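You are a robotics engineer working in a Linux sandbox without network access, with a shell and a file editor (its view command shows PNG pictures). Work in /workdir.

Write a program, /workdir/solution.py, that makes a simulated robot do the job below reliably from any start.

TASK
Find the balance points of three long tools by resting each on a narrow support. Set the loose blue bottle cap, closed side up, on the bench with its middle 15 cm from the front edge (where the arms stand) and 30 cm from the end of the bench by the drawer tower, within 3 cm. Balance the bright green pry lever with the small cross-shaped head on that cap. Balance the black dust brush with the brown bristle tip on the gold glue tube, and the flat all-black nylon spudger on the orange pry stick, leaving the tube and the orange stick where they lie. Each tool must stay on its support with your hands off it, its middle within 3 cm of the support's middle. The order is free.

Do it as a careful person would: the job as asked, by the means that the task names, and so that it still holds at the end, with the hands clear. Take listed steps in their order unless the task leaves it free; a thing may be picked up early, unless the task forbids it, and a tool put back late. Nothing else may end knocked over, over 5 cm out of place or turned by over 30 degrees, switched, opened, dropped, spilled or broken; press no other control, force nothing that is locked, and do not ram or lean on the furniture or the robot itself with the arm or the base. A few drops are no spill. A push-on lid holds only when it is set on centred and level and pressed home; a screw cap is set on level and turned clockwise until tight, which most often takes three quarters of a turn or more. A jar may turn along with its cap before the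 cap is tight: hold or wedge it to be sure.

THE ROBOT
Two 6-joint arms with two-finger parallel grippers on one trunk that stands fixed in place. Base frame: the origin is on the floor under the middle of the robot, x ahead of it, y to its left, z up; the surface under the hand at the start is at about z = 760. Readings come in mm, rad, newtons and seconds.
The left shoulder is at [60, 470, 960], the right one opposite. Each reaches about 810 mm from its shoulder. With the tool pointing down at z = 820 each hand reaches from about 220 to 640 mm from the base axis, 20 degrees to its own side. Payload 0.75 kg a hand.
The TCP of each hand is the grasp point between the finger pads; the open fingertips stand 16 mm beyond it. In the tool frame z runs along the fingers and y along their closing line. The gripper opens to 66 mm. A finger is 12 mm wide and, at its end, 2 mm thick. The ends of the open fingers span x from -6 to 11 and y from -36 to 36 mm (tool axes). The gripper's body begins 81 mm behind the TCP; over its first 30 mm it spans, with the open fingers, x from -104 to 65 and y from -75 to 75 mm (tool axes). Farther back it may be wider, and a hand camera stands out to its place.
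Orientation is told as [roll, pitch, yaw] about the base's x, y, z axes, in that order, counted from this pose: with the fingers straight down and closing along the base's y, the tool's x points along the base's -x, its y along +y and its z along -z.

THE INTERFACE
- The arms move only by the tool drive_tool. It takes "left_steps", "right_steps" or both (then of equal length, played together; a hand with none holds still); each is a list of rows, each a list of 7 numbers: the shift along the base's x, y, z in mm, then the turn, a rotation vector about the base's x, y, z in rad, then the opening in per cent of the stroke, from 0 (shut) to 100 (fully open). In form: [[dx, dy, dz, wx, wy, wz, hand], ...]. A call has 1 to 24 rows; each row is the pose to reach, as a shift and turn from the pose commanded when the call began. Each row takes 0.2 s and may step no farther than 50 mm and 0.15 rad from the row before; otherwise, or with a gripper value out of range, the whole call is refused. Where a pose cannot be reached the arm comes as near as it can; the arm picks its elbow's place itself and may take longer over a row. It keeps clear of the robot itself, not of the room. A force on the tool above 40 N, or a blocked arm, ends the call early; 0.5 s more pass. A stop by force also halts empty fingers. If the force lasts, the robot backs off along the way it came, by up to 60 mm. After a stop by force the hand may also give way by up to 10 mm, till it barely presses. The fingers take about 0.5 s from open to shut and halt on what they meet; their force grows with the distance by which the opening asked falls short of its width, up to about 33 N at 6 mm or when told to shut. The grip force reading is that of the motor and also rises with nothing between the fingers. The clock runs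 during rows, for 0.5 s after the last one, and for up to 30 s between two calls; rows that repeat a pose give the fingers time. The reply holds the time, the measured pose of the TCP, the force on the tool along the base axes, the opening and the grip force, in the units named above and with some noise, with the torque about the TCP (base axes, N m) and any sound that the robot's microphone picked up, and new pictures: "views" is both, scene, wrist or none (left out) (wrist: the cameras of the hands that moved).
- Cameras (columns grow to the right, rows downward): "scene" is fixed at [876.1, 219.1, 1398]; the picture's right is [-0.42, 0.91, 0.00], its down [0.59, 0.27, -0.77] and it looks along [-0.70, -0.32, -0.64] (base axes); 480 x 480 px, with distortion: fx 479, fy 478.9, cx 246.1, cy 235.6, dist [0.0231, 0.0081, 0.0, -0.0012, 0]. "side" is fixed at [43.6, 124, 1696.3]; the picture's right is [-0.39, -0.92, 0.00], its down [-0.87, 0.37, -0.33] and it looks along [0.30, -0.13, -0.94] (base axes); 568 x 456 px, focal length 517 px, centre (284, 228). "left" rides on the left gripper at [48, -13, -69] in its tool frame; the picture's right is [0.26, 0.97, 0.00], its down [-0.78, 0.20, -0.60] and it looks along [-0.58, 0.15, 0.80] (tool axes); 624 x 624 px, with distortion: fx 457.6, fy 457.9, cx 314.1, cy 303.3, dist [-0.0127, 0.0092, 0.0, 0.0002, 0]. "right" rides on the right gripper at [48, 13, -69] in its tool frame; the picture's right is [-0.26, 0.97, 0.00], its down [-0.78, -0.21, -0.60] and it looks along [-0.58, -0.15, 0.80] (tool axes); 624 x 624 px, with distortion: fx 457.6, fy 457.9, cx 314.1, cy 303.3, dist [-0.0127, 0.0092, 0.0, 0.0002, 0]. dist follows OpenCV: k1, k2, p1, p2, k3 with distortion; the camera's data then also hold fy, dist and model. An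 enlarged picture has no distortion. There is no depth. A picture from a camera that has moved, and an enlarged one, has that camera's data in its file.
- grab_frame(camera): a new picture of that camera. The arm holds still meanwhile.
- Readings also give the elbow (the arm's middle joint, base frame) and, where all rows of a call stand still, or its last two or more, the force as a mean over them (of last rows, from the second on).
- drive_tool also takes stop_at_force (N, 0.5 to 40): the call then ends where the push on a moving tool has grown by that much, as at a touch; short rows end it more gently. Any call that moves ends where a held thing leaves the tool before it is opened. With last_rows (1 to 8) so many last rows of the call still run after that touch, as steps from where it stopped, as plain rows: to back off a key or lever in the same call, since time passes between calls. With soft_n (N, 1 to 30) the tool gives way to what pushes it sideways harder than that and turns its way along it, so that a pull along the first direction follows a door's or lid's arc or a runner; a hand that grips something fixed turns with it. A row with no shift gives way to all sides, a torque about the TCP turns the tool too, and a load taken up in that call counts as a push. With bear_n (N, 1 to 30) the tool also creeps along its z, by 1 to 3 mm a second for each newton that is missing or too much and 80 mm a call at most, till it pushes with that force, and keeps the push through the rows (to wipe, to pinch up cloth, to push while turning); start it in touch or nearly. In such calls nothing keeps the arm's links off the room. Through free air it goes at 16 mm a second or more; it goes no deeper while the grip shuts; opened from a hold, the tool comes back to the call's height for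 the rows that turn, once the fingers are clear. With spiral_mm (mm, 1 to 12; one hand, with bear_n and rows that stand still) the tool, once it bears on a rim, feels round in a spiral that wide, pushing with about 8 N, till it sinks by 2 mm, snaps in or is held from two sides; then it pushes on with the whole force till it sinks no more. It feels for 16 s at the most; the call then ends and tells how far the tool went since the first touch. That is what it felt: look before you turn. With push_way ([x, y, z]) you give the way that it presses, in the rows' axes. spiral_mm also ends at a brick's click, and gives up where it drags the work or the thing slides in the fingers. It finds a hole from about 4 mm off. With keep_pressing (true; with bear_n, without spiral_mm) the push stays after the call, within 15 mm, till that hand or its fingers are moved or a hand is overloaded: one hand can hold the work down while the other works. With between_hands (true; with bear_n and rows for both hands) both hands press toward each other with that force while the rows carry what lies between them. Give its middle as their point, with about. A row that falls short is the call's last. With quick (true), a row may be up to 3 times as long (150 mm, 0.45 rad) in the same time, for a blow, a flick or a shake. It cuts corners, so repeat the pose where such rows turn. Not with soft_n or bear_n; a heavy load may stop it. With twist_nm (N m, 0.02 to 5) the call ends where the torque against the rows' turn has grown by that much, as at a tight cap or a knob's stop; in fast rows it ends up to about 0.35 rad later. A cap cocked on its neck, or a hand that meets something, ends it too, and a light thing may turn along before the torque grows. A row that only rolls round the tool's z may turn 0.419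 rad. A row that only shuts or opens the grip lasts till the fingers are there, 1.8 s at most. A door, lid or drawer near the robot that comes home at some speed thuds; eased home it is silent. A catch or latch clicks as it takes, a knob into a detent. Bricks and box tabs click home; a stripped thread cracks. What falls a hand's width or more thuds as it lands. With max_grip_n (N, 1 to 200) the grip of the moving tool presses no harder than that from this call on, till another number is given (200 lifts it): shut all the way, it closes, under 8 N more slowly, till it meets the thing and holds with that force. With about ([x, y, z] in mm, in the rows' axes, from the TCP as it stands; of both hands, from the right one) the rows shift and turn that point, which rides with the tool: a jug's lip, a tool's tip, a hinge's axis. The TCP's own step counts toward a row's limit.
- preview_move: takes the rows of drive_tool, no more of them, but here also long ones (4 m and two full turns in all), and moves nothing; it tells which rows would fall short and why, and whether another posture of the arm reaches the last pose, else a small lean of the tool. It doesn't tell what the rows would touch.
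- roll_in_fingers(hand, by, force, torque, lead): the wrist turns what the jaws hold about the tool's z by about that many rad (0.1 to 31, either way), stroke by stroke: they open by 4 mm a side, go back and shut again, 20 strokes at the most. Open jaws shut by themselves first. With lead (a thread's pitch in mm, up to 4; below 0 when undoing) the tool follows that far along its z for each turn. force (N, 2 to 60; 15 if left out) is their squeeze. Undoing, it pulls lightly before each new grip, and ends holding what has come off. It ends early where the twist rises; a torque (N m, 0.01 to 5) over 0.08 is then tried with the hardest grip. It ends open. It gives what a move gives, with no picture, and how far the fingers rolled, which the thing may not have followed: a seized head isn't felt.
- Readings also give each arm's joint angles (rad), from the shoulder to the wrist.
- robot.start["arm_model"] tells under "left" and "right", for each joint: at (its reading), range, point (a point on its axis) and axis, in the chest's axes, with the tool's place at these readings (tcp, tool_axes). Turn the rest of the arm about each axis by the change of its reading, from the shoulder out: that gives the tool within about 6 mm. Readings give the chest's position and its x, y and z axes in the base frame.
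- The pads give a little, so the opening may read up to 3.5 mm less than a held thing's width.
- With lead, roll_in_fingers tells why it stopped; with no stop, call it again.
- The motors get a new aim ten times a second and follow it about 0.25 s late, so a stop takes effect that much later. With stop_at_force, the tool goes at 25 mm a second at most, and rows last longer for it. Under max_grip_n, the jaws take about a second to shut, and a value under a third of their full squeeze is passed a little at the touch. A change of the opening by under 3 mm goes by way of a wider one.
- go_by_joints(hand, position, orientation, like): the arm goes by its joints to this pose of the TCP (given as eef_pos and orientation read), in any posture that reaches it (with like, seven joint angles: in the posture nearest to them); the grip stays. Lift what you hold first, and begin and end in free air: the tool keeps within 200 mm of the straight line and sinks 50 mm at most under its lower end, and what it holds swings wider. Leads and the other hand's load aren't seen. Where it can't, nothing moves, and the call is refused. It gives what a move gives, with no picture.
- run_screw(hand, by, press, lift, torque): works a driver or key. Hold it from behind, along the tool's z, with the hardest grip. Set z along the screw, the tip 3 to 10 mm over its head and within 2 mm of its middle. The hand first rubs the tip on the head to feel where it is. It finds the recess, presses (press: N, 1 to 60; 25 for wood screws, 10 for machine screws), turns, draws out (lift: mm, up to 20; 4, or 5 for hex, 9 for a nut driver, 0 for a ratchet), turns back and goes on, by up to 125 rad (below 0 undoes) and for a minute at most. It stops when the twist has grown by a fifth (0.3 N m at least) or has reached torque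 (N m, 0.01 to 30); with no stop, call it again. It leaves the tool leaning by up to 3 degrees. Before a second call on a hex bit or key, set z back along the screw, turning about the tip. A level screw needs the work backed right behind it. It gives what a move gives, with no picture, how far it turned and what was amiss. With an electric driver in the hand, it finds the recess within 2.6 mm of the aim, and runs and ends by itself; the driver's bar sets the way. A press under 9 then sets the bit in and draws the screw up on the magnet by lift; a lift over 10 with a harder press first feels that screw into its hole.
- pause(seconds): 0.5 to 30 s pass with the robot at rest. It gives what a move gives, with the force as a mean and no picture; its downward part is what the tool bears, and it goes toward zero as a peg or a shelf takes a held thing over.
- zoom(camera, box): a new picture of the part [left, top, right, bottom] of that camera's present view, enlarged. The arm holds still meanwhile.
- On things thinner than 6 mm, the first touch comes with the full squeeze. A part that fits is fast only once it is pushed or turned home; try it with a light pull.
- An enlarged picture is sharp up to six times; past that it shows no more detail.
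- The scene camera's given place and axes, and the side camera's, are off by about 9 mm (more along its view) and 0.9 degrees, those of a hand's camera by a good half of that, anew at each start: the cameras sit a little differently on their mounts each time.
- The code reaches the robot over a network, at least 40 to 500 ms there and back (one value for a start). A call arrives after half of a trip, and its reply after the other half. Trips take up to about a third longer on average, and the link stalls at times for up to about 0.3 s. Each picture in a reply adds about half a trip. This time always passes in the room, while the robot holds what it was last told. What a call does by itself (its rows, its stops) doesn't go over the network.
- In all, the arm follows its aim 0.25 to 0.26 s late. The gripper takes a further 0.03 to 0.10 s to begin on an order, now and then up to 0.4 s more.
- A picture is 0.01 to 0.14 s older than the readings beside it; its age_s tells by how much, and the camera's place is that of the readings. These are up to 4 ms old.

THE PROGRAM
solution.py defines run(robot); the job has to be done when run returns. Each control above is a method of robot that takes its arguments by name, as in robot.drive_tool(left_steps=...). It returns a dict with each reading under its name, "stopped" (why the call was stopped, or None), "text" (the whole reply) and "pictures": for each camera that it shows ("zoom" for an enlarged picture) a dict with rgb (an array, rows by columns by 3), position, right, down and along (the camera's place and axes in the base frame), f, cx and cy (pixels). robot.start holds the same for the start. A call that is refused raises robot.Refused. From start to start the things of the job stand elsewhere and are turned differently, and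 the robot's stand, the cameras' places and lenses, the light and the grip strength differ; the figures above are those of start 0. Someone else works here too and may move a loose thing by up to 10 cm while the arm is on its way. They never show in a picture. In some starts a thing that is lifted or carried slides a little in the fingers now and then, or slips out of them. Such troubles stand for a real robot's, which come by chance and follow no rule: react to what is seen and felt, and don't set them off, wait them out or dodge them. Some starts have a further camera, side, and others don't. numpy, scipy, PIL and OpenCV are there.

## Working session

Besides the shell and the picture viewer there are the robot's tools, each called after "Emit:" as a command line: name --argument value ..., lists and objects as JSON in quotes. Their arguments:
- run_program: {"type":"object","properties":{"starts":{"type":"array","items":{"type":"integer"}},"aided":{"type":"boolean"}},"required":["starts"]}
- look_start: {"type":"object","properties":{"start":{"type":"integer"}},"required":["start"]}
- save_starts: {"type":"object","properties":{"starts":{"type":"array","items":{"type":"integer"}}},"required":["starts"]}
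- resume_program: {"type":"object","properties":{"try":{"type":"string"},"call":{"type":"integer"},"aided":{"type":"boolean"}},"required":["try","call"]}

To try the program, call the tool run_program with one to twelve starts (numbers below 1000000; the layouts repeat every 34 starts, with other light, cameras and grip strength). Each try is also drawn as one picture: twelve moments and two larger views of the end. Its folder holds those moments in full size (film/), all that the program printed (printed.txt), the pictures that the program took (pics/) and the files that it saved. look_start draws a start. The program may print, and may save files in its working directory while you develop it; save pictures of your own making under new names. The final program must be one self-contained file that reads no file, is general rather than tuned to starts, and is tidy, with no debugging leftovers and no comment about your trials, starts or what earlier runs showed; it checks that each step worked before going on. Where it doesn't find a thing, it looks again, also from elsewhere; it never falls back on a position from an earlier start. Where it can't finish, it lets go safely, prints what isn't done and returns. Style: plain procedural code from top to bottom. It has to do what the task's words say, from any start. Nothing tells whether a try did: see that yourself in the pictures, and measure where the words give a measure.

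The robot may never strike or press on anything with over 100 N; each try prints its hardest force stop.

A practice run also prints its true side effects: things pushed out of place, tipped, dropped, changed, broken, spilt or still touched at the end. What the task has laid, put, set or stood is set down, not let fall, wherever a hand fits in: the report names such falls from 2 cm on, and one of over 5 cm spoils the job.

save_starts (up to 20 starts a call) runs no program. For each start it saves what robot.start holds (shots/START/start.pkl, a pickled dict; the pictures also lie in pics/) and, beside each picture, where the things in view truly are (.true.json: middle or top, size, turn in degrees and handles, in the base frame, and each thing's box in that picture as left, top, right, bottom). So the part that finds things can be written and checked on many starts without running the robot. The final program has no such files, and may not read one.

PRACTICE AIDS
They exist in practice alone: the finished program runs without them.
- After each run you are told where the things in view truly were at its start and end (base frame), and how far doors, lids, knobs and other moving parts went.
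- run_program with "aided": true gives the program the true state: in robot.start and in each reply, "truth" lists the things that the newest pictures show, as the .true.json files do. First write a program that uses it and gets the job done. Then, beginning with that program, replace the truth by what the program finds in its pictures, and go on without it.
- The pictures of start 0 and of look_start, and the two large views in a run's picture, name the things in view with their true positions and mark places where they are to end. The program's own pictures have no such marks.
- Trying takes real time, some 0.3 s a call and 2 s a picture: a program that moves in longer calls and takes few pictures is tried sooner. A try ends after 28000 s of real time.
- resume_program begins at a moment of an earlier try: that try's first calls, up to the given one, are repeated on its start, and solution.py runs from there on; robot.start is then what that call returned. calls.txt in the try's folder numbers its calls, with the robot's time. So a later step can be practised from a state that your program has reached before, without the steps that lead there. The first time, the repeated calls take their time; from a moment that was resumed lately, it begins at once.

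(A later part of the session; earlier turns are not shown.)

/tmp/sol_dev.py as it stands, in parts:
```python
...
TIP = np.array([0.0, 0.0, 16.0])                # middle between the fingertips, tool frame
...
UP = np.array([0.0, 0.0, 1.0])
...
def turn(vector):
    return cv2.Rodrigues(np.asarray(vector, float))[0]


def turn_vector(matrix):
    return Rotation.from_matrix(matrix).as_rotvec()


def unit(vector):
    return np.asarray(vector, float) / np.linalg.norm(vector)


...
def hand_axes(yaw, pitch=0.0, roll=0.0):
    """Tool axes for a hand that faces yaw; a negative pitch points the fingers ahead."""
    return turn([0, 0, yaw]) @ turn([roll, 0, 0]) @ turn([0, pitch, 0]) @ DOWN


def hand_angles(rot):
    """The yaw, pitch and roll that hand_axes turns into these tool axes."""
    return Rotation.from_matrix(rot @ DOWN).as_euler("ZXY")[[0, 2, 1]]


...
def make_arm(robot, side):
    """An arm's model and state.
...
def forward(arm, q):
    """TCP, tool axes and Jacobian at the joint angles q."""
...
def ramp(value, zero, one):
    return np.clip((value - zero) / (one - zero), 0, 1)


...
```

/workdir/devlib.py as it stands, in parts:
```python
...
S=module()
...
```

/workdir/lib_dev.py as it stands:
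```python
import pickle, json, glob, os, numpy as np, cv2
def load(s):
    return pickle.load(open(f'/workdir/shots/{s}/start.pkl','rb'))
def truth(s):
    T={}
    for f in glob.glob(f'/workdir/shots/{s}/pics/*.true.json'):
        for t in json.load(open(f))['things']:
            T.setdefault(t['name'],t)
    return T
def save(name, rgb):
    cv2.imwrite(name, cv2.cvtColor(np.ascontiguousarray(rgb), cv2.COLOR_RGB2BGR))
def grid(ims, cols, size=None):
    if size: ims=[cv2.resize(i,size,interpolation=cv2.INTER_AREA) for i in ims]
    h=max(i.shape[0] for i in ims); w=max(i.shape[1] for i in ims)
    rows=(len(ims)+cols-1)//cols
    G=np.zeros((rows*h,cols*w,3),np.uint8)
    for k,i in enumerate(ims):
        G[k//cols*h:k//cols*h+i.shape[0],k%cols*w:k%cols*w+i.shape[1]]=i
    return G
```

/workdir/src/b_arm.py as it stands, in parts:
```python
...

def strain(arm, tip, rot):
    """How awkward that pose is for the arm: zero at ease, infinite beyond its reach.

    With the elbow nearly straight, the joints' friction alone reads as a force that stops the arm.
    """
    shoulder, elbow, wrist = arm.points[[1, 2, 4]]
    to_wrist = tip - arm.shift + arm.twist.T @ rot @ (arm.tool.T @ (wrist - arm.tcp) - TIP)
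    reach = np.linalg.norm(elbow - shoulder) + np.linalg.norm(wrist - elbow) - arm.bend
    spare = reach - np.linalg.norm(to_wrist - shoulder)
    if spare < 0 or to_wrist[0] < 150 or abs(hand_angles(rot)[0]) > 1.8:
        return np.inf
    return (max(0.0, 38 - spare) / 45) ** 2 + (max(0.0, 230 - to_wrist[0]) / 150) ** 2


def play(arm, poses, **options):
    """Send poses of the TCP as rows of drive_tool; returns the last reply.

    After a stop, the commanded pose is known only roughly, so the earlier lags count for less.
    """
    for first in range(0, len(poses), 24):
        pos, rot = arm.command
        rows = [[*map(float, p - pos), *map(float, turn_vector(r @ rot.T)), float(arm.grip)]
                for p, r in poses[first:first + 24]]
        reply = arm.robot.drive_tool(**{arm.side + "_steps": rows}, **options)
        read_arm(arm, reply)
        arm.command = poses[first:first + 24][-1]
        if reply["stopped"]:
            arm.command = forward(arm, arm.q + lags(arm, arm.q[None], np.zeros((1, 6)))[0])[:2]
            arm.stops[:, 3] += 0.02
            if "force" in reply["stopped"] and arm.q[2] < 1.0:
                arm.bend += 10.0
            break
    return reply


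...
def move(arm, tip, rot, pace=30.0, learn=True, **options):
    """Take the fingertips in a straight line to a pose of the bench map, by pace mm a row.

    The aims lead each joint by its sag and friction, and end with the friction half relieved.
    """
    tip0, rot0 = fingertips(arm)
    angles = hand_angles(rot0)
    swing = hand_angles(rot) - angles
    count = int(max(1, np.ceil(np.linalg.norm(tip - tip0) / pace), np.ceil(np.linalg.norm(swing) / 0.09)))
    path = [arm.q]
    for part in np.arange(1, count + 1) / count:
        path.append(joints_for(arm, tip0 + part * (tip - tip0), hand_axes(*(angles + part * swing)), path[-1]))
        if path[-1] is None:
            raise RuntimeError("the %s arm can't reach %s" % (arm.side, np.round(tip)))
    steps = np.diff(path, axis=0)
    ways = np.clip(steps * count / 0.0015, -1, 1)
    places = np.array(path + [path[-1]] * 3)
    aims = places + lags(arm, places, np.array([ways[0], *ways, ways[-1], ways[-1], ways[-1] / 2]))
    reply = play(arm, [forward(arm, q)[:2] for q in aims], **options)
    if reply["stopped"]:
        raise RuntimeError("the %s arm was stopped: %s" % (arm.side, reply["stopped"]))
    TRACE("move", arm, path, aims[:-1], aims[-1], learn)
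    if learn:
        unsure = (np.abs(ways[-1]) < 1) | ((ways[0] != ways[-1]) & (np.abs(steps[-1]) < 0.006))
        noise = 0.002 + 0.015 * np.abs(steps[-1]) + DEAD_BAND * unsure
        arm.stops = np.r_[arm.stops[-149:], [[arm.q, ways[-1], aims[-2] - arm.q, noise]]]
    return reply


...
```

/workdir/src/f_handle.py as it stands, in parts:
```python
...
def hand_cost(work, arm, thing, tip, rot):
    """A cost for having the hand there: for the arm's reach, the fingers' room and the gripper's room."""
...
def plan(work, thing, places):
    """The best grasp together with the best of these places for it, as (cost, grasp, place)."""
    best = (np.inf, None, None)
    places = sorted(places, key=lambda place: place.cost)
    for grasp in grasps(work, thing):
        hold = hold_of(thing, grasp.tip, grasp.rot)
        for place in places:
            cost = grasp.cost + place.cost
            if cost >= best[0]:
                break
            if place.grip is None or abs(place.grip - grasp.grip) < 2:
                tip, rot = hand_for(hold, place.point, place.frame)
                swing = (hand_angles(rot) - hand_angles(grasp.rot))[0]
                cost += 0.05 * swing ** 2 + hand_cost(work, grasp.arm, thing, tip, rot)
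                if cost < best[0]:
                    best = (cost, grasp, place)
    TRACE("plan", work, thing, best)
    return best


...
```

```bash
cd /workdir && cat src/e_look.py; cat devlib.py | head -60
```

```text
# ---------------------------------------------------------------- looking

def others(work, thing):
    return [other for other in work.things.values() if other is not thing and other.middle is not None]


def strangers(work, thing):
    """The other things, but for the one that it rests on or carries in the end."""
    return [other for other in others(work, thing)
            if SUPPORTS.get(thing.name) != other.name and SUPPORTS.get(other.name) != thing.name]


def follow_load(arm):
    """Keep the held thing's place in step with the hand."""
    if arm.held:
        (tip, rot), (point, axes), thing = fingertips(arm), arm.held.hold, arm.held.thing
        thing.axis = rot @ axes[:, 0]
        thing.middle = tip + rot @ point - thing.balance * thing.axis


def see(work, arm, tip, rot, **options):
    """Move, take a hand picture and locate it."""
    view = make_view(arm, move(arm, tip, rot, views="wrist", **options))
    mask_fingers(view)
    follow_load(arm)
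    view.located = locate(work.bench, view, [box_of(thing) for thing in others(work, None)])
    follow_load(arm)
    TRACE("see", work, arm, view, tip, rot)
    return view


def place_over(arm, tip, rot, z):
    """The place at that height over tip, drawn in as far as the arm's reach asks for."""
    inward = np.r_[unit([330.0, 300.0 * arm.sign] - tip[:2]), 0.0]
    places = [np.r_[tip[:2], z] + back * inward for back in range(0, 150, 10)]
    return min(places, key=lambda place: strain(arm, place, rot) + np.linalg.norm(place - places[0]) / 80)


def lift_hand(arm, z=SAFE_Z):
    tip, rot = fingertips(arm)
    if tip[2] < z - 15:
        move(arm, place_over(arm, tip, rot, z), rot)


def park(arm):
    spot = np.array([280.0, 400.0 * arm.sign, 970.0])
    if np.linalg.norm(fingertips(arm)[0] - spot) > 40:
        lift_hand(arm)
        move(arm, spot, hand_axes(0.0), pace=40.0)


def call_on(work, arm):
    """Get the other arm out of the way and this one up to a safe height."""
    for other in work.arms:
        if other is not arm:
            park(other)
    lift_hand(arm)


def survey(work, shift=0.0):
    """Pictures of the whole working area from high up; a shift takes them from farther ahead and farther apart."""
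    views = []
    for arm in work.arms:
        lift_hand(arm, 985.0)
    for arm in work.arms:
        call_on(work, arm)
        arm.grip = 100.0
        for x, y, z, yaw, pitch in SURVEY[arm.side]:
            rot = hand_axes(yaw, pitch)
            tip = place_over(arm, np.array([x + shift, y * (1 + shift / 150)]), rot, z)
            views.append(see(work, arm, tip, rot) if work.bench else make_view(arm, move(arm, tip, rot, views="wrist")))
    TRACE("survey", work, views)
    return views


def find_edge(bench, picture, angles, offsets, span):
    """The line at which the bare cloth ends in a step of colour: its inward normal and its offset."""
    def contrast(*sides):
        one, other = (map_values(soft, lines + side * inward) for side in sides)
        return np.tanh(2 * np.linalg.norm((one - other)[..., :3] @ TONES.T, axis=2)) * (one + other > 1.98)[..., 3]

    def bare(side):
        return np.mean([map_values(bench.bare, lines + side * far * inward) for far in range(15, 100, 15)], (0, 2))

    soft, best = cv2.GaussianBlur(picture, (0, 0), 3.0), (0.25, None, None)
    for angle in angles:
        inward, along = heading(angle), heading(angle + np.pi / 2)
        lines = offsets[:, None, None] * inward + np.linspace(*span, 50)[:, None] * along
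        score = (contrast(-4, 4) * (1 - contrast(9, 40))).mean(axis=1) * ramp(bare(1), 0.1, 0.5) * (1 - bare(-1))
        TRACE("edge", angle, offsets, score)
        if score.max() > best[0]:
            best = (score.max(), angle, offsets[score.argmax()])
    return best[1:]


def measure_bench(work, views):
    """Find the bench's edges, and from them the place for the cap."""
    picture = top_picture(views, MAP_CORNER, MAP_SIZE.astype(int), BENCH_Z, [])
    angles = np.radians(np.arange(-10, 10.1, 0.5))
    angle, front = find_edge(work.bench, picture, angles, np.arange(140.0, 380), (-330, 300))
    if angle is None:
        raise RuntimeError("the bench's front edge wasn't found")
    _, end = find_edge(work.bench, picture, [angle + np.pi / 2], np.arange(-720.0, -150), (-front - 130, -front - 15))
    if end is None:
        raise RuntimeError("the bench's end wasn't found")
    work.inward = heading(angle)
    work.goal = turn(angle * UP) @ [front + CAP_FROM_FRONT, end + CAP_FROM_END, BENCH_Z]
    TRACE("bench", work, front, end, angle)


def matches_on_cloth(work, thing, views, corner, shape, z):
    """The best matches of the thing that have bare cloth on both sides."""
    picture, kept = top_picture(views, corner, shape, z, strangers(work, thing)), []
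    for score, middle, axis in match_stripes(thing, picture, corner, z):
        beside = np.outer(thing.wide + np.arange(10, 40, 5), frame_of(axis)[:, 1])[:, None]
        line = spine(thing, middle, axis, 15)
        bare = min(map_values(work.bench.bare, line + side * beside).mean() for side in (-1, 1))
        kept.append((score * ramp(bare, 0.0, 0.45), middle, axis))
    kept.sort(key=lambda match: -match[0])
    return [match for match in kept[:3] if match[0] > max(0.35, 0.75 * kept[0][0])]


def is_possible(work, thing, middle, axis):
    """Whether the thing could lie there: on or just above the bench, and not in the place of another."""
    line = spine(thing, middle, axis, 20)
    return (line[:, 2].min() > BENCH_Z + thing.rest - 4 and middle[2] < BENCH_Z + thing.rest + 25
            and all(np.mean(gaps(line * [1, 1, 0], other) < 6) < 0.6 for other in strangers(work, thing)))


def find_roughly(work, thing, views):
    """Find the thing anywhere in the survey's pictures."""
    best = (0.04, None, None)
    for score, middle, axis in matches_on_cloth(work, thing, views, np.array([150.0, -600.0]), (500, 1100),
                                                BENCH_Z + thing.rest):
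        near = sorted(views, key=lambda view: np.linalg.norm(view.pos - middle))[:3]
        poses = [(fit_outline(thing, middle, axis, [view], 5, 8), view) for view in near]
        clear, pose = max(((clearness(thing, *pose, [view]), pose) for pose, view in poses), key=lambda pair: pair[0])
        if score ** 2 * clear > best[0] and is_possible(work, thing, *pose):
            best = (score ** 2 * clear, *pose)
    thing.middle, thing.axis = best[1:]
    TRACE("rough", work, thing, best[0])


def map_obstacles(work, views):
    """Find how far every place is from bulky things (room), from those that may be tall (headroom), and from all
    that would prop a tool up (leeway).

    A bulky thing hides the cloth's grain, and a tall one hides it as far as the pictures reach.  A cord on the
    cloth shows as a long, thin, light line.
    """
    def distances(mask):
        return cv2.distanceTransform((~mask).astype(np.uint8), cv2.DIST_L2, 5)

    shape = MAP_SIZE.astype(int)
    places = np.c_[MAP_CORNER + np.indices(shape).reshape(2, -1).T, np.zeros(shape.prod())]
    from_front, from_end, _ = ((places - work.goal) @ frame_of(work.inward) + [CAP_FROM_FRONT, CAP_FROM_END, 0]).T
    foreign = from_front > 60
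    for thing in others(work, None):
        foreign &= gaps(places, thing) > 4 + thing.rest
    foreign = foreign.reshape(shape)
    covered = foreign & (cv2.blur(work.bench.bare[::2, ::2].astype(np.float32), (15, 15)) < 0.5)
    bulky = distances(~covered) > 17
    _, labels = cv2.connectedComponents(bulky.astype(np.uint8))
    tall = bulky & np.isin(labels, labels[-1]) & (from_end > 0).reshape(shape)
    work.room, work.headroom = distances(bulky) - 17, distances(tall) - distances(~tall) - 17
    light = top_picture(views, MAP_CORNER, shape, BENCH_Z + 4, [])[..., :3].mean(axis=2)
    disc = cv2.getStructuringElement(cv2.MORPH_ELLIPSE, (11, 11))
    lines = foreign & (cv2.morphologyEx(light, cv2.MORPH_TOPHAT, disc) > 0.35)
    _, labels, boxes, _ = cv2.connectedComponentsWithStats(lines.astype(np.uint8))
    work.leeway = np.minimum(work.room - 8, distances(lines & (np.hypot(*boxes.T[2:4])[labels] > 45)))


def viewpoints(work, thing):
    """An arm, its tool axes and two places from which its camera sees all of the thing from either side."""
    left = frame_of(thing.axis)[:, 1]
    points = spine(thing, thing.middle, thing.axis * (1 + 12 / thing.half), 9)
    points = np.r_[points + (thing.wide + 6) * left, points - (thing.wide + 6) * left]
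    facing = np.arctan(thing.axis[1] / (thing.axis[0] or 1e-9))
    best = (np.inf,)
    for arm, yaw, pitch, roll in product(work.arms, (0, facing / 2, facing), (0.2, 0, -0.2, -0.4), (-0.3, 0, 0.3)):
        rot = hand_axes(yaw, pitch, roll)
        offset, axes = arm.mount
        change = 0.0 if np.linalg.norm(fingertips(arm)[0] - thing.middle) < 250 else 0.2
        for height, back, aside in product((200, 240), (0, 40, 80, 120, 170), (-25, 0, 25)):
            centre = np.r_[thing.middle[:2], BENCH_Z + height] - back * heading(yaw) + aside * heading(yaw + np.pi / 2)
            cost = change + (back / 200) ** 2 + (height - 200) / 200 + (pitch ** 2 + roll ** 2) + 0.1 * yaw ** 2
            tips = []
            for camera in (centre + 42 * left, centre - 42 * left):
                tips.append(camera - rot @ (offset - TIP))
                if cost < best[0]:
                    cost += 4 * np.mean(sample(arm.free, pixels(arm.lens, camera, rot @ axes, points)) == 0)
                    cost += strain(arm, tips[-1], rot) + ramp(tips[-1][2] + (BODY @ rot[2])[:8].min(), 950, 935) * 3
            if cost < best[0]:
                best = (cost, arm, rot, tips)
    if best[0] == np.inf:
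        thing.middle = None
        raise RuntimeError("the %s is out of reach" % thing.name)
    return best[1:]


def measure(work, thing, views):
    """Measure the thing in two close pictures.  False if it isn't about where it was."""
    if thing.name not in SUPPORTS:
        thing.middle, thing.axis = laid_flat(thing)
    best = (thing.rating, None, None)
    corner, shape = thing.middle[:2] - thing.half - 110, (int(2 * thing.half) + 220,) * 2
    z = min(thing.middle[2], BENCH_Z + 16.0)
    for pair in (views, views[::-1]):
        matches = matches_on_cloth(work, thing, pair[:1], corner, shape, z)
        for score, middle, axis in matches + [(0.4, thing.middle, thing.axis)] * (pair is views):
            for way in (1, -1) if thing.section == "top" else (1,):
                if thing.name in SUPPORTS:
                    pose = fit_in_space(thing, middle, way * axis, pair)
                else:
                    pose = fit_outline(thing, middle, axis, pair, 6, 10)
                rating = score * clearness(thing, *pose, views)
                if rating > best[0] and is_possible(work, thing, *pose):
                    best = (rating, *pose)
    TRACE("close", work, thing, best, views)
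    if best[1] is None or not all(view.located for view in views):
        return False
    moved = np.linalg.norm((best[1] - thing.middle)[:2]) > 20
    thing.middle, thing.axis = best[1:]
    line = spine(thing, thing.middle, thing.axis, 30)
    if thing.name in SUPPORTS and all(gaps(line * [1, 1, 0], other).min() > 0 for other in others(work, thing)):
        if line[:, 2].max() < BENCH_Z + thing.rest + 5:
            thing.middle, thing.axis = fit_outline(thing, *laid_flat(thing), views, 2, 3)
    return not moved


def look_at(work, thing):
    """Measure the thing from close by, hunting for it where it has gone; returns the pictures."""
    for attempt in range(6):
        if thing.middle is None or attempt in (2, 4):
            find_roughly(work, thing, survey(work, 6.0 * attempt))
        if thing.middle is not None:
            arm, rot, tips = viewpoints(work, thing)
            call_on(work, arm)
            arm.grip = 100.0
            tips.sort(key=lambda tip: np.linalg.norm(tip - fingertips(arm)[0]))
            views = [see(work, arm, tip, rot) for tip in tips]
            if measure(work, thing, views):
                return views
    thing.middle = None
    raise RuntimeError("the %s wasn't found" % thing.name)
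import pickle, types, numpy as np, cv2, time, glob
from lib_dev import *
np.set_printoptions(precision=2,suppress=True,linewidth=200)
def module(*parts):
    m=types.ModuleType('sol'); src=''.join(open(f).read() for f in sorted(glob.glob('/workdir/src/[a-y]_*.py')))
    open('/tmp/sol_dev.py','w').write(src)
    exec(compile(src,'/tmp/sol_dev.py','exec'),m.__dict__); return m
S=module()
def survey_from(start,log):
    rb=types.SimpleNamespace(start=start)
    arms={h:S.make_arm(rb,h) for h in ('left','right')}
    V=[]
    for h,r in log:
        S.read_arm(arms[h],r); V.append(S.make_view(arms[h],r))
    for h,a in arms.items():
        vs=[v for v in V if v.arm is a]
        if vs:
            m0=a.mount; ok=S.find_mount(a,vs); print(h,ok,a.mount[0]-m0[0],S.turn_vector(a.mount[1]@m0[1].T)*57.3)
    for v in V: S.mask_fingers(v)
    return arms,V,S.map_bench(V)
import os
def dataset(s, run='008', fresh=False):
    """survey + located close views, cached"""
    cache=f'/tmp/ds_{run}_{s}.pkl'
    LOG,T,_=pickle.load(open(f'/workdir/runs/{run}_start{s}/log.pkl','rb'))
    if os.path.exists(cache) and not fresh: return (*pickle.load(open(cache,'rb')),T)
    arms,V,bench=survey_from(load(s),[(h,r) for t,h,r in LOG if t=='survey'])
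    for v in V: v.tag='survey'
    for t,h,r in LOG:
        if t=='survey': continue
        a=arms[h]; S.read_arm(a,r); v=S.make_view(a,r); S.mask_fingers(v); S.set_pose(v,a.shift,a.twist); v.ok=S.locate(bench,v); v.tag=t; V.append(v)
    for a in arms.values(): a.robot=None
    pickle.dump((arms,V,bench),open(cache,'wb'))
    return arms,V,bench,T
NAMES=dict(lever='pry lever',cap='bottle cap',stick='pry stick',tube='glue tube',dish='screw dish',brush='dust brush',spudger='nylon spudger')
def all_sets():
    sets=[(s,*dataset(s)) for s in (23,0,31,10)]
    for s in (6,7): sets.append((s,*pickle.load(open(f'/tmp/sv{s}.pkl','rb')),truth(s)))
    return sets
def strip(v,c,axis,L,W,step=.15,th=None):
    F=S.frame_of(axis)
    s=np.arange(-L,L,step); t=np.arange(W,-W,-step)
    P=c+s[None,:,None]*F[:,0]+t[:,None,None]*F[:,1]
    im=cv2.remap(v.rgb,S.project(v,P).astype(np.float32),None,cv2.INTER_CUBIC)
    if th is not None:
        pts,_=S.silhouette(th,c,axis,v); cam=(v.pos-c)@F
        q=cam+(pts-cam)*(cam[2]/(cam[2]-pts[:,2:]))
        for a,b,_ in q: cv2.circle(im,(int(round((a+L)/step*4)),int(round((W-b)/step*4))),3,(255,0,0),-1,shift=2)
    return im
def runlog(run):
    L=pickle.load(open(f'/workdir/runs/{run}/log.pkl','rb'))
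    for v in L['views']+L['survey']:
        v.log=np.log(v.rgb.astype(np.float32)+12); v.arm=types.SimpleNamespace(mount=v.mount,side=v.side)
    return L
```

```bash
cd /workdir && cat > t61.py <<'E'
from devlib import *
import types
R=pickle.load(open('/tmp/moves.pkl','rb'))
print(R[0][1][0].keys())
rb=types.SimpleNamespace(start=load(0)); arms={h:S.make_arm(rb,h) for h in ('left','right')}
def bend(arm,pos,rot):
    shoulder, elbow, wrist = arm.points[[1, 2, 4]]
    upper, fore = np.linalg.norm(elbow - shoulder), np.linalg.norm(wrist - elbow)
    line = pos + rot @ (arm.tool.T @ (wrist - arm.tcp)) - shoulder
    span=np.linalg.norm(line)
    dip=np.arccos(np.clip((fore**2+span**2-upper**2)/(2*fore*span),-1,1))
    hinge=S.unit(np.cross(S.UP,line))
    forearm=S.turn(dip*hinge)@line/span
    return np.arccos(forearm@rot[:,2]), np.arctan2(np.cross(forearm,rot[:,2])@hinge,forearm@rot[:,2])
out=[]
for r,M in R:
    for m in M:
        a=arms[m['side']]; pos,rot,_=S.forward(a,m['q'])
        out.append([m['q'][4],*bend(a,pos,rot),m['q'][3],m['held']])
A=np.array(out); print(np.abs(np.abs(A[:,0])-A[:,1]).max())
print(A[A[:,1]<0.3][::8])
print(np.percentile(A[:,2],[0,.1,1,2,5,10,50,100]))
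print(rb.start['arm_model']['left']['range'])
E
python t61.py; ls /tmp/w_*.pkl | wc -l
```

```text
dict_keys(['side', 'path', 'aims', 'last', 'q', 'learn', 'force', 'view', 'jac', 'held'])
0.0013053294780822622
[[ 0.16  0.16  0.15  0.42  1.  ]
 [ 0.2   0.19  0.13  0.85  1.  ]
 [ 0.25  0.25  0.14 -0.98  1.  ]
 [ 0.18  0.18  0.09 -1.04  1.  ]
 [ 0.28  0.28  0.22 -0.64  0.  ]
 [ 0.24  0.24 -0.1  -1.99  0.  ]
 [ 0.27  0.27  0.17 -0.88  0.  ]
 [ 0.29  0.29  0.23 -0.7   0.  ]
 [ 0.23  0.23  0.15 -0.86  1.  ]]
[-0.1   0.03  0.27  0.41  0.56  0.7   1.09  2.06]
[[-3.05433, 3.05433], [-1.81514, 1.22173], [0.0, 0.0], [0.03491, 3.10669], [-3.05433, 3.05433], [-1.8326, 2.19911], [-3.05433, 3.05433]]
40
```

```bash
cd /workdir && cp -r src src_bak30 && python t52.py > /tmp/plans_before.txt; python - <<'E'
import re
p='src/b_arm.py'; s=open(p).read()
old=s[s.index('def strain('):s.index('def play(')]
new='''def strain(arm, tip, rot):
    """How awkward that pose is for the arm: zero at ease, infinite beyond its reach.

    With the elbow nearly straight, the joints' friction alone reads as a force that stops the arm.  With the wrist
    nearly straight, two joints line up and whirl.
    """
    shoulder, elbow, wrist = arm.points[[1, 2, 4]]
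    to_wrist = tip - arm.shift + arm.twist.T @ rot @ (arm.tool.T @ (wrist - arm.tcp) - TIP)
    upper, fore, span = np.linalg.norm([elbow - shoulder, wrist - elbow, to_wrist - shoulder], axis=1)
    spare = upper + fore - arm.bend - span
    if spare < 0 or span < 150 or to_wrist[0] < 150 or abs(hand_angles(rot)[0]) > 1.8:
        return np.inf
    outward = unit((to_wrist - shoulder) * [1, 1, 0])
    dip = np.arcsin((shoulder - to_wrist)[2] / span) + np.arccos((fore ** 2 + span ** 2 - upper ** 2) / (2 * fore * span))
    flex = np.arctan2(-rot[2, 2], outward @ rot[:, 2]) - dip
    if flex < 0.15:
        return np.inf
    return sum(max(0.0, lack) ** 2 for lack in ((38 - spare) / 45, (230 - to_wrist[0]) / 150, (0.4 - flex) / 0.15))


def in_short_steps(start, poses):
    """The poses, with more put in between where a step would be too long for a row."""
    rows = []
    for (pos0, rot0), (pos, rot) in zip([start, *poses], poses):
        swing = turn_vector(rot @ rot0.T)
        count = int(max(np.linalg.norm(pos - pos0) / 49, np.linalg.norm(swing) / 0.145)) + 1
        rows += [(pos0 + part * (pos - pos0), turn(part * swing) @ rot0) for part in np.arange(1, count + 1) / count]
    return rows


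'''
s=s.replace(old,new)
s=s.replace('''    """
    for first in range(0, len(poses), 24):''','''    """
    poses = in_short_steps(arm.command, poses)
    for first in range(0, len(poses), 24):''')
s=s.replace("    if learn:\n        unsure","    if learn and np.abs(aims[-2] - arm.q).max() < 0.12:\n        unsure")
open(p,'w').write(s)
E
python t52.py > /tmp/plans_after.txt; diff /tmp/plans_before.txt /tmp/plans_after.txt | grep '^[<>]' | sort -k2,2 -s
```

```text
< start106 br 2.1 p-0.42 h162/151 | sp 5.4 p0.00 h201/78 | ca 0.0 p0.00 h32/93 | le 0.0 p0.00 h114/69
> start106 br 2.6 p-0.30 h148/145 | sp 5.4 p0.00 h201/78 | ca 0.0 p0.00 h32/93 | le 0.0 p0.00 h114/69
< start107 br 2.0 p-0.42 h141/125 | sp 0.3 p0.00 h95/64 | ca 0.3 p-0.15 h30/83 | le 0.3 p0.00 h27/52
> start107 br 2.2 p-0.30 h126/120 | sp 0.3 p0.00 h95/64 | ca 0.3 p-0.15 h30/83 | le 0.3 p0.00 h27/52
< start108 br 3.3 p-0.42 h178/128 | sp 0.1 p0.00 h130/157 | ca 0.3 p-0.15 h29/80 | le 0.2 p0.00 h28/50
> start108 br 3.9 p-0.42 h178/128 | sp 0.1 p0.00 h130/157 | ca 0.3 p-0.15 h29/80 | le 0.2 p0.00 h28/50
< start111 br 2.0 p-0.42 h234/127 | sp 0.3 p0.00 h161/86 | ca 0.3 p-0.15 h30/82 | le 0.0 p0.00 h68/50
> start111 br 2.1 p-0.30 h219/121 | sp 0.3 p0.00 h161/86 | ca 0.3 p-0.15 h30/82 | le 0.0 p0.00 h68/50
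< start112 br 1.9 p-0.30 h257/161 | sp 0.5 p0.00 h222/145 | ca 0.3 p0.00 h81/186 | le 0.6 p0.00 h73/131
> start112 br 2.0 p-0.15 h239/149 | sp 0.5 p0.00 h222/145 | ca 0.3 p0.00 h81/186 | le 0.6 p0.00 h73/131
< start113 br 3.4 p-0.42 h258/127 | sp 0.7 p0.00 h205/68 | ca 0.4 p-0.15 h28/81 | le 0.0 p0.00 h134/51
> start113 brush none | sp 0.7 p0.00 h205/68 | ca 0.4 p-0.15 h28/81 | le 0.0 p0.00 h134/51
< start115 br 2.5 p-0.42 h213/146 | sp 0.7 p0.00 h77/95 | ca 0.1 p0.00 h34/125 | le 0.9 p-0.42 h38/121
> start115 br 2.9 p-0.15 h208/123 | sp 0.7 p0.00 h77/95 | ca 0.1 p0.00 h34/125 | le 1.0 p-0.30 h30/126
< start116 br 1.9 p-0.42 h136/136 | sp 0.2 p0.00 h115/41 | ca 0.1 p0.00 h41/129 | le 0.2 p0.00 h28/82
> start116 br 1.9 p-0.30 h121/125 | sp 0.2 p0.00 h115/41 | ca 0.1 p0.00 h41/129 | le 0.2 p0.00 h28/82
< start117 br 2.2 p-0.42 h223/122 | sp 0.1 p0.00 h207/162 | ca 0.4 p-0.15 h28/80 | le 0.3 p0.00 h45/51
> start117 br 2.3 p-0.30 h208/117 | sp 0.1 p0.00 h207/162 | ca 0.4 p-0.15 h28/80 | le 0.3 p0.00 h45/51
< start121 br 1.9 p-0.42 h124/216 | sp 0.0 p0.00 h222/115 | ca 0.0 p0.00 h85/168 | le 0.0 p0.00 h63/150
> start121 br 2.3 p-0.30 h108/213 | sp 0.0 p0.00 h222/115 | ca 0.0 p0.00 h85/168 | le 0.0 p0.00 h63/150
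< start128 br 2.0 p-0.30 h205/159 | sp 1.8 p0.00 h141/71 | ca 0.0 p0.00 h40/148 | le 0.0 p0.00 h142/118
> start128 br 2.2 p-0.15 h203/147 | sp 1.8 p0.00 h141/71 | ca 0.0 p0.00 h40/148 | le 0.0 p0.00 h142/118
< start129 br 2.0 p-0.42 h127/127 | sp 0.1 p0.00 h125/112 | ca 0.5 p-0.15 h28/81 | le 0.0 p0.00 h41/53
> start129 br 2.5 p-0.30 h112/121 | sp 0.1 p0.00 h125/112 | ca 0.5 p-0.15 h28/81 | le 0.0 p0.00 h41/53
< start130 br 1.8 p-0.30 h216/120 | sp 0.1 p0.00 h105/194 | ca 0.3 p-0.15 h30/81 | le 1.7 p-0.55 h26/103
> start130 br 1.8 p-0.30 h216/120 | sp 0.1 p0.00 h105/194 | ca 0.3 p-0.15 h30/81 | le 3.5 p-0.42 h30/108
< start131 br 1.8 p-0.00 h204/73 | sp 0.0 p0.00 h231/111 | ca 0.4 p-0.15 h29/82 | le 0.6 p-0.30 h37/73
> start131 br 1.8 p-0.00 h204/73 | sp 0.0 p0.00 h231/111 | ca 0.4 p-0.15 h29/82 | le 0.8 p-0.15 h27/66
< start132 br 1.2 p0.15 h172/79 | sp 0.3 p0.00 h127/192 | ca 0.2 p0.00 h28/93 | le 0.6 p-0.30 h36/95
> start132 br 1.2 p0.15 h172/79 | sp 0.3 p0.00 h127/192 | ca 0.2 p0.00 h28/93 | le 0.9 p-0.30 h36/95
< start134 br 2.0 p-0.42 h216/189 | sp 0.2 p0.00 h115/103 | ca 0.3 p-0.15 h83/192 | le 0.6 p0.00 h33/146
> start134 br 2.1 p-0.30 h202/176 | sp 0.2 p0.00 h115/103 | ca 0.3 p-0.15 h83/192 | le 0.6 p0.00 h33/146
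< start135 br 2.3 p-0.42 h87/138 | sp 0.0 p0.00 h175/31 | ca 0.3 p0.00 h32/143 | le 0.0 p0.00 h134/82
> start135 br 2.8 p-0.30 h75/126 | sp 0.0 p0.00 h175/31 | ca 0.3 p0.00 h32/143 | le 0.0 p0.00 h134/82
< start140 br 2.1 p-0.42 h171/174 | sp 5.2 p0.00 h272/121 | ca 0.1 p0.00 h50/160 | le 0.0 p0.00 h121/130
> start140 br 2.8 p-0.30 h156/163 | sp 5.2 p0.00 h272/121 | ca 0.1 p0.00 h50/160 | le 0.0 p0.00 h121/130
< start149 br 2.5 p-0.42 h244/187 | sp 0.7 p0.00 h131/90 | ca 0.3 p0.00 h84/198 | le 0.6 p0.00 h63/134
> start149 br 2.9 p-0.15 h213/163 | sp 0.7 p0.00 h131/90 | ca 0.3 p0.00 h84/198 | le 0.6 p0.00 h63/134
< start174 br 2.1 p-0.42 h159/140 | sp 5.8 p0.00 h258/70 | ca 0.1 p0.00 h42/134 | le 0.0 p0.00 h114/91
> start174 br 2.7 p-0.30 h147/129 | sp 5.8 p0.00 h258/70 | ca 0.1 p0.00 h42/134 | le 0.0 p0.00 h114/91
< start243 br 2.0 p-0.42 h160/142 | sp 0.3 p0.00 h151/164 | ca 0.3 p0.00 h27/112 | le 0.3 p0.00 h27/71
> start243 br 2.2 p-0.30 h144/133 | sp 0.3 p0.00 h151/164 | ca 0.3 p0.00 h27/112 | le 0.3 p0.00 h27/71
< start249 br 3.4 p-0.42 h258/175 | sp 0.3 p0.00 h187/49 | ca 0.0 p0.00 h44/134 | le 0.0 p0.00 h143/121
> start249 brush none | sp 0.3 p0.00 h187/49 | ca 0.0 p0.00 h44/134 | le 0.0 p0.00 h143/121
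< start251 br 2.5 p-0.42 h211/209 | sp 0.7 p0.00 h76/99 | ca 0.0 p0.00 h107/206 | le 0.0 p0.00 h117/182
> start251 br 2.9 p-0.15 h218/178 | sp 0.7 p0.00 h76/99 | ca 0.0 p0.00 h107/206 | le 0.0 p0.00 h117/182
< start264 br 2.0 p-0.30 h223/121 | sp 1.8 p0.00 h158/73 | ca 0.4 p-0.15 h28/81 | le 0.0 p0.00 h134/52
> start264 br 2.2 p-0.15 h220/115 | sp 1.8 p0.00 h158/73 | ca 0.4 p-0.15 h28/81 | le 0.0 p0.00 h134/52
< start269 brush none | sp 1.7 p0.00 h216/121 | ca 0.6 p-0.15 h26/80 | le 0.9 p-0.42 h42/83
> start269 brush none | sp 1.7 p0.00 h216/121 | ca 0.6 p-0.15 h26/80 | le 0.9 p-0.30 h27/70
```

```bash
cd /workdir && cat >> t61.py <<'E'
print('in-plane small but total large:')
B=A[(A[:,2]<0.35)&(A[:,1]>0.35)]; print(len(B)); print(B[np.argsort(B[:,2])][:40:3])
L=np.array([np.r_[np.abs(m['aims'][-1]-m['q']),m['learn']] for r,M in R for m in M])
for lo,hi in ((0,.15),(.15,.2),(.2,.25),(.25,.3),(.3,.35),(.35,.4),(.4,.5),(.5,.7)):
    k=(A[:,1]>=lo)&(A[:,1]<hi)&(L[:,6]>0)
    if k.any(): print(lo,hi,k.sum(),np.median(L[k,:6],0)*100,L[k,:6].max(0)*100)
E
python t61.py | tail -24
```

```text
in-plane small but total large:
41
[[ 0.46  0.46  0.01 -1.55  1.  ]
 [ 0.39  0.39  0.1  -1.33  0.  ]
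 [ 0.4   0.4   0.14 -1.22  0.  ]
 [ 0.43  0.43  0.19 -1.13  1.  ]
 [ 0.36  0.36  0.25 -0.83  1.  ]
 [ 0.37  0.37  0.28 -0.72  1.  ]
 [ 0.4   0.4   0.29 -0.79  1.  ]
 [ 0.4   0.4   0.3  -0.77  1.  ]
 [ 0.38  0.38  0.3  -0.67  0.  ]
 [ 0.36  0.36  0.32 -0.48  1.  ]
 [ 0.4   0.4   0.32 -0.67  0.  ]
 [ 0.37  0.37  0.33  0.48  1.  ]
 [ 0.36  0.36  0.34 -0.35  0.  ]
 [ 0.4   0.39  0.34  0.55  1.  ]]
0 0.15 8 [ 0.89  1.79  1.45 17.22  1.44 17.71] [  1.17   4.33   1.94 237.8    6.27 238.64]
0.15 0.2 6 [0.84 2.01 0.98 7.82 0.81 8.41] [1.32 2.66 2.13 8.63 2.04 8.95]
0.2 0.25 10 [0.43 1.84 0.81 3.56 0.35 3.52] [0.86 2.18 2.22 8.12 0.89 8.18]
0.25 0.3 12 [0.59 1.86 0.75 3.12 0.39 3.22] [1.13 2.54 2.27 6.65 1.34 6.74]
0.3 0.35 14 [0.59 1.97 1.26 2.24 0.34 2.5 ] [1.03 2.67 2.87 6.61 2.24 7.34]
0.35 0.4 29 [0.43 1.93 1.08 1.94 0.74 2.23] [1.14 3.09 2.96 5.03 1.38 5.24]
0.4 0.5 62 [0.43 1.86 1.04 1.57 0.62 1.69] [1.43 4.09 2.87 6.98 1.92 7.4 ]
0.5 0.7 325 [0.49 1.88 1.19 1.55 0.73 1.55] [2.24 5.36 5.42 4.95 4.64 5.84]
```

```bash
cd /workdir && grep -n -A3 "^def ramp" src/*.py; python - <<'E'
p='src/b_arm.py'; s=open(p).read()
old=s[s.index('    outward = unit((to_wrist - shoulder)'):s.index('def in_short_steps(')]
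new='''    outward = unit((to_wrist - shoulder) * [1, 1, 0])
    dip = np.arcsin((shoulder - to_wrist)[2] / span) + np.arccos((fore ** 2 + span ** 2 - upper ** 2) / (2 * fore * span))
    forearm = np.cos(dip) * outward - np.sin(dip) * UP
    flex = np.linalg.norm(rot[:, 2] - forearm)
    if flex < 0.2 or (rot[:, 2] - forearm) @ outward > 0.15:
        return np.inf
    return sum(max(0.0, lack) ** 2 for lack in ((38 - spare) / 45, (230 - to_wrist[0]) / 150, (0.4 - flex) / 0.12))


'''
s=s.replace(old,new); open(p,'w').write(s)
p='src/f_handle.py'; s=open(p).read()
old='''                swing = (hand_angles(rot) - hand_angles(grasp.rot))[0]
                cost += 0.05 * swing ** 2 + hand_cost(work, grasp.arm, thing, tip, rot)
'''
new='''                swing = hand_angles(rot) - hand_angles(grasp.rot)
                halfway = strain(grasp.arm, (tip + grasp.tip) / 2, hand_axes(*(hand_angles(rot) - swing / 2)))
                cost += 0.05 * swing[0] ** 2 + 2 * ramp(halfway, 1, 3) + hand_cost(work, grasp.arm, thing, tip, rot)
'''
assert old in s
s=s.replace(old,new); open(p,'w').write(s)
E
time python t52.py > /tmp/plans_after.txt; diff /tmp/plans_before.txt /tmp/plans_after.txt | grep '^[<>]' | sort -k2,2 -s
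```

```text
src/d_things.py:113:def ramp(value, zero, one):
src/d_things.py-114-    return np.clip((value - zero) / (one - zero), 0, 1)
src/d_things.py-115-
src/d_things.py-116-
< start106 br 2.1 p-0.42 h162/151 | sp 5.4 p0.00 h201/78 | ca 0.0 p0.00 h32/93 | le 0.0 p0.00 h114/69
> start106 br 2.5 p-0.30 h148/145 | sp 5.4 p0.00 h201/78 | ca 0.0 p0.00 h32/93 | le 0.0 p0.00 h114/69
< start107 br 2.0 p-0.42 h141/125 | sp 0.3 p0.00 h95/64 | ca 0.3 p-0.15 h30/83 | le 0.3 p0.00 h27/52
> start107 br 2.2 p-0.30 h126/120 | sp 0.3 p0.00 h95/64 | ca 0.3 p-0.15 h30/83 | le 0.3 p0.00 h27/52
< start108 br 3.3 p-0.42 h178/128 | sp 0.1 p0.00 h130/157 | ca 0.3 p-0.15 h29/80 | le 0.2 p0.00 h28/50
> start108 br 3.9 p-0.42 h178/128 | sp 0.1 p0.00 h130/157 | ca 0.3 p-0.15 h29/80 | le 0.2 p0.00 h28/50
< start111 br 2.0 p-0.42 h234/127 | sp 0.3 p0.00 h161/86 | ca 0.3 p-0.15 h30/82 | le 0.0 p0.00 h68/50
> start111 br 2.1 p-0.30 h219/121 | sp 0.3 p0.00 h161/86 | ca 0.3 p-0.15 h30/82 | le 0.0 p0.00 h68/50
< start113 br 3.4 p-0.42 h258/127 | sp 0.7 p0.00 h205/68 | ca 0.4 p-0.15 h28/81 | le 0.0 p0.00 h134/51
> start113 brush none | sp 0.7 p0.00 h205/68 | ca 0.4 p-0.15 h28/81 | le 0.0 p0.00 h134/51
< start115 br 2.5 p-0.42 h213/146 | sp 0.7 p0.00 h77/95 | ca 0.1 p0.00 h34/125 | le 0.9 p-0.42 h38/121
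> start115 br 2.8 p-0.30 h222/134 | sp 0.7 p0.00 h77/95 | ca 0.1 p0.00 h34/125 | le 0.9 p-0.42 h38/121
< start116 br 1.9 p-0.42 h136/136 | sp 0.2 p0.00 h115/41 | ca 0.1 p0.00 h41/129 | le 0.2 p0.00 h28/82
> start116 br 1.9 p-0.30 h121/125 | sp 0.2 p0.00 h115/41 | ca 0.1 p0.00 h41/129 | le 0.2 p0.00 h28/82
< start117 br 2.2 p-0.42 h223/122 | sp 0.1 p0.00 h207/162 | ca 0.4 p-0.15 h28/80 | le 0.3 p0.00 h45/51
> start117 br 2.3 p-0.30 h208/117 | sp 0.1 p0.00 h207/162 | ca 0.4 p-0.15 h28/80 | le 0.3 p0.00 h45/51
< start121 br 1.9 p-0.42 h124/216 | sp 0.0 p0.00 h222/115 | ca 0.0 p0.00 h85/168 | le 0.0 p0.00 h63/150
> start121 br 2.1 p-0.30 h108/213 | sp 0.0 p0.00 h222/115 | ca 0.0 p0.00 h85/168 | le 0.0 p0.00 h63/150
< start128 br 2.0 p-0.30 h205/159 | sp 1.8 p0.00 h141/71 | ca 0.0 p0.00 h40/148 | le 0.0 p0.00 h142/118
> start128 br 2.1 p-0.30 h205/159 | sp 1.8 p0.00 h141/71 | ca 0.0 p0.00 h40/148 | le 0.0 p0.00 h142/118
< start129 br 2.0 p-0.42 h127/127 | sp 0.1 p0.00 h125/112 | ca 0.5 p-0.15 h28/81 | le 0.0 p0.00 h41/53
> start129 br 2.3 p-0.30 h112/121 | sp 0.1 p0.00 h125/112 | ca 0.5 p-0.15 h28/81 | le 0.0 p0.00 h41/53
< start130 br 1.8 p-0.30 h216/120 | sp 0.1 p0.00 h105/194 | ca 0.3 p-0.15 h30/81 | le 1.7 p-0.55 h26/103
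> start130 br 1.8 p-0.30 h216/120 | sp 0.1 p0.00 h105/194 | ca 0.3 p-0.15 h30/81 | le 3.1 p-0.55 h24/103
< start131 br 1.8 p-0.00 h204/73 | sp 0.0 p0.00 h231/111 | ca 0.4 p-0.15 h29/82 | le 0.6 p-0.30 h37/73
> start131 br 1.8 p-0.00 h204/73 | sp 0.0 p0.00 h231/111 | ca 0.4 p-0.15 h29/82 | le 0.8 p-0.15 h27/66
< start132 br 1.2 p0.15 h172/79 | sp 0.3 p0.00 h127/192 | ca 0.2 p0.00 h28/93 | le 0.6 p-0.30 h36/95
> start132 br 1.2 p0.15 h172/79 | sp 0.3 p0.00 h127/192 | ca 0.2 p0.00 h28/93 | le 1.0 p-0.15 h26/87
< start134 br 2.0 p-0.42 h216/189 | sp 0.2 p0.00 h115/103 | ca 0.3 p-0.15 h83/192 | le 0.6 p0.00 h33/146
> start134 br 2.1 p-0.30 h202/176 | sp 0.2 p0.00 h115/103 | ca 0.3 p-0.15 h83/192 | le 0.6 p0.00 h33/146
< start135 br 2.3 p-0.42 h87/138 | sp 0.0 p0.00 h175/31 | ca 0.3 p0.00 h32/143 | le 0.0 p0.00 h134/82
> start135 br 2.8 p-0.30 h75/126 | sp 0.0 p0.00 h175/31 | ca 0.3 p0.00 h32/143 | le 0.0 p0.00 h134/82
< start140 br 2.1 p-0.42 h171/174 | sp 5.2 p0.00 h272/121 | ca 0.1 p0.00 h50/160 | le 0.0 p0.00 h121/130
> start140 br 2.5 p-0.30 h156/163 | sp 5.2 p0.00 h272/121 | ca 0.1 p0.00 h50/160 | le 0.0 p0.00 h121/130
< start149 br 2.5 p-0.42 h244/187 | sp 0.7 p0.00 h131/90 | ca 0.3 p0.00 h84/198 | le 0.6 p0.00 h63/134
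> start149 br 2.8 p-0.30 h231/175 | sp 0.7 p0.00 h131/90 | ca 0.3 p0.00 h84/198 | le 0.6 p0.00 h63/134
< start174 br 2.1 p-0.42 h159/140 | sp 5.8 p0.00 h258/70 | ca 0.1 p0.00 h42/134 | le 0.0 p0.00 h114/91
> start174 br 2.5 p-0.30 h147/129 | sp 5.8 p0.00 h258/70 | ca 0.1 p0.00 h42/134 | le 0.0 p0.00 h114/91
< start243 br 2.0 p-0.42 h160/142 | sp 0.3 p0.00 h151/164 | ca 0.3 p0.00 h27/112 | le 0.3 p0.00 h27/71
> start243 br 2.2 p-0.30 h144/133 | sp 0.3 p0.00 h151/164 | ca 0.3 p0.00 h27/112 | le 0.3 p0.00 h27/71
< start249 br 3.4 p-0.42 h258/175 | sp 0.3 p0.00 h187/49 | ca 0.0 p0.00 h44/134 | le 0.0 p0.00 h143/121
> start249 br 6.1 p-0.42 h258/175 | sp 0.3 p0.00 h187/49 | ca 0.0 p0.00 h44/134 | le 0.0 p0.00 h143/121
< start251 br 2.5 p-0.42 h211/209 | sp 0.7 p0.00 h76/99 | ca 0.0 p0.00 h107/206 | le 0.0 p0.00 h117/182
> start251 br 2.7 p-0.30 h220/195 | sp 0.7 p0.00 h76/99 | ca 0.0 p0.00 h107/206 | le 0.0 p0.00 h117/182
< start264 br 2.0 p-0.30 h223/121 | sp 1.8 p0.00 h158/73 | ca 0.4 p-0.15 h28/81 | le 0.0 p0.00 h134/52
> start264 br 2.1 p-0.30 h223/121 | sp 1.8 p0.00 h158/73 | ca 0.4 p-0.15 h28/81 | le 0.0 p0.00 h134/52
< start269 brush none | sp 1.7 p0.00 h216/121 | ca 0.6 p-0.15 h26/80 | le 0.9 p-0.42 h42/83
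> start269 brush none | sp 1.7 p0.00 h216/121 | ca 0.6 p-0.15 h26/80 | le 0.9 p-0.30 h27/70
real	0m50.946s
user	0m59.702s
sys	0m2.261s
```

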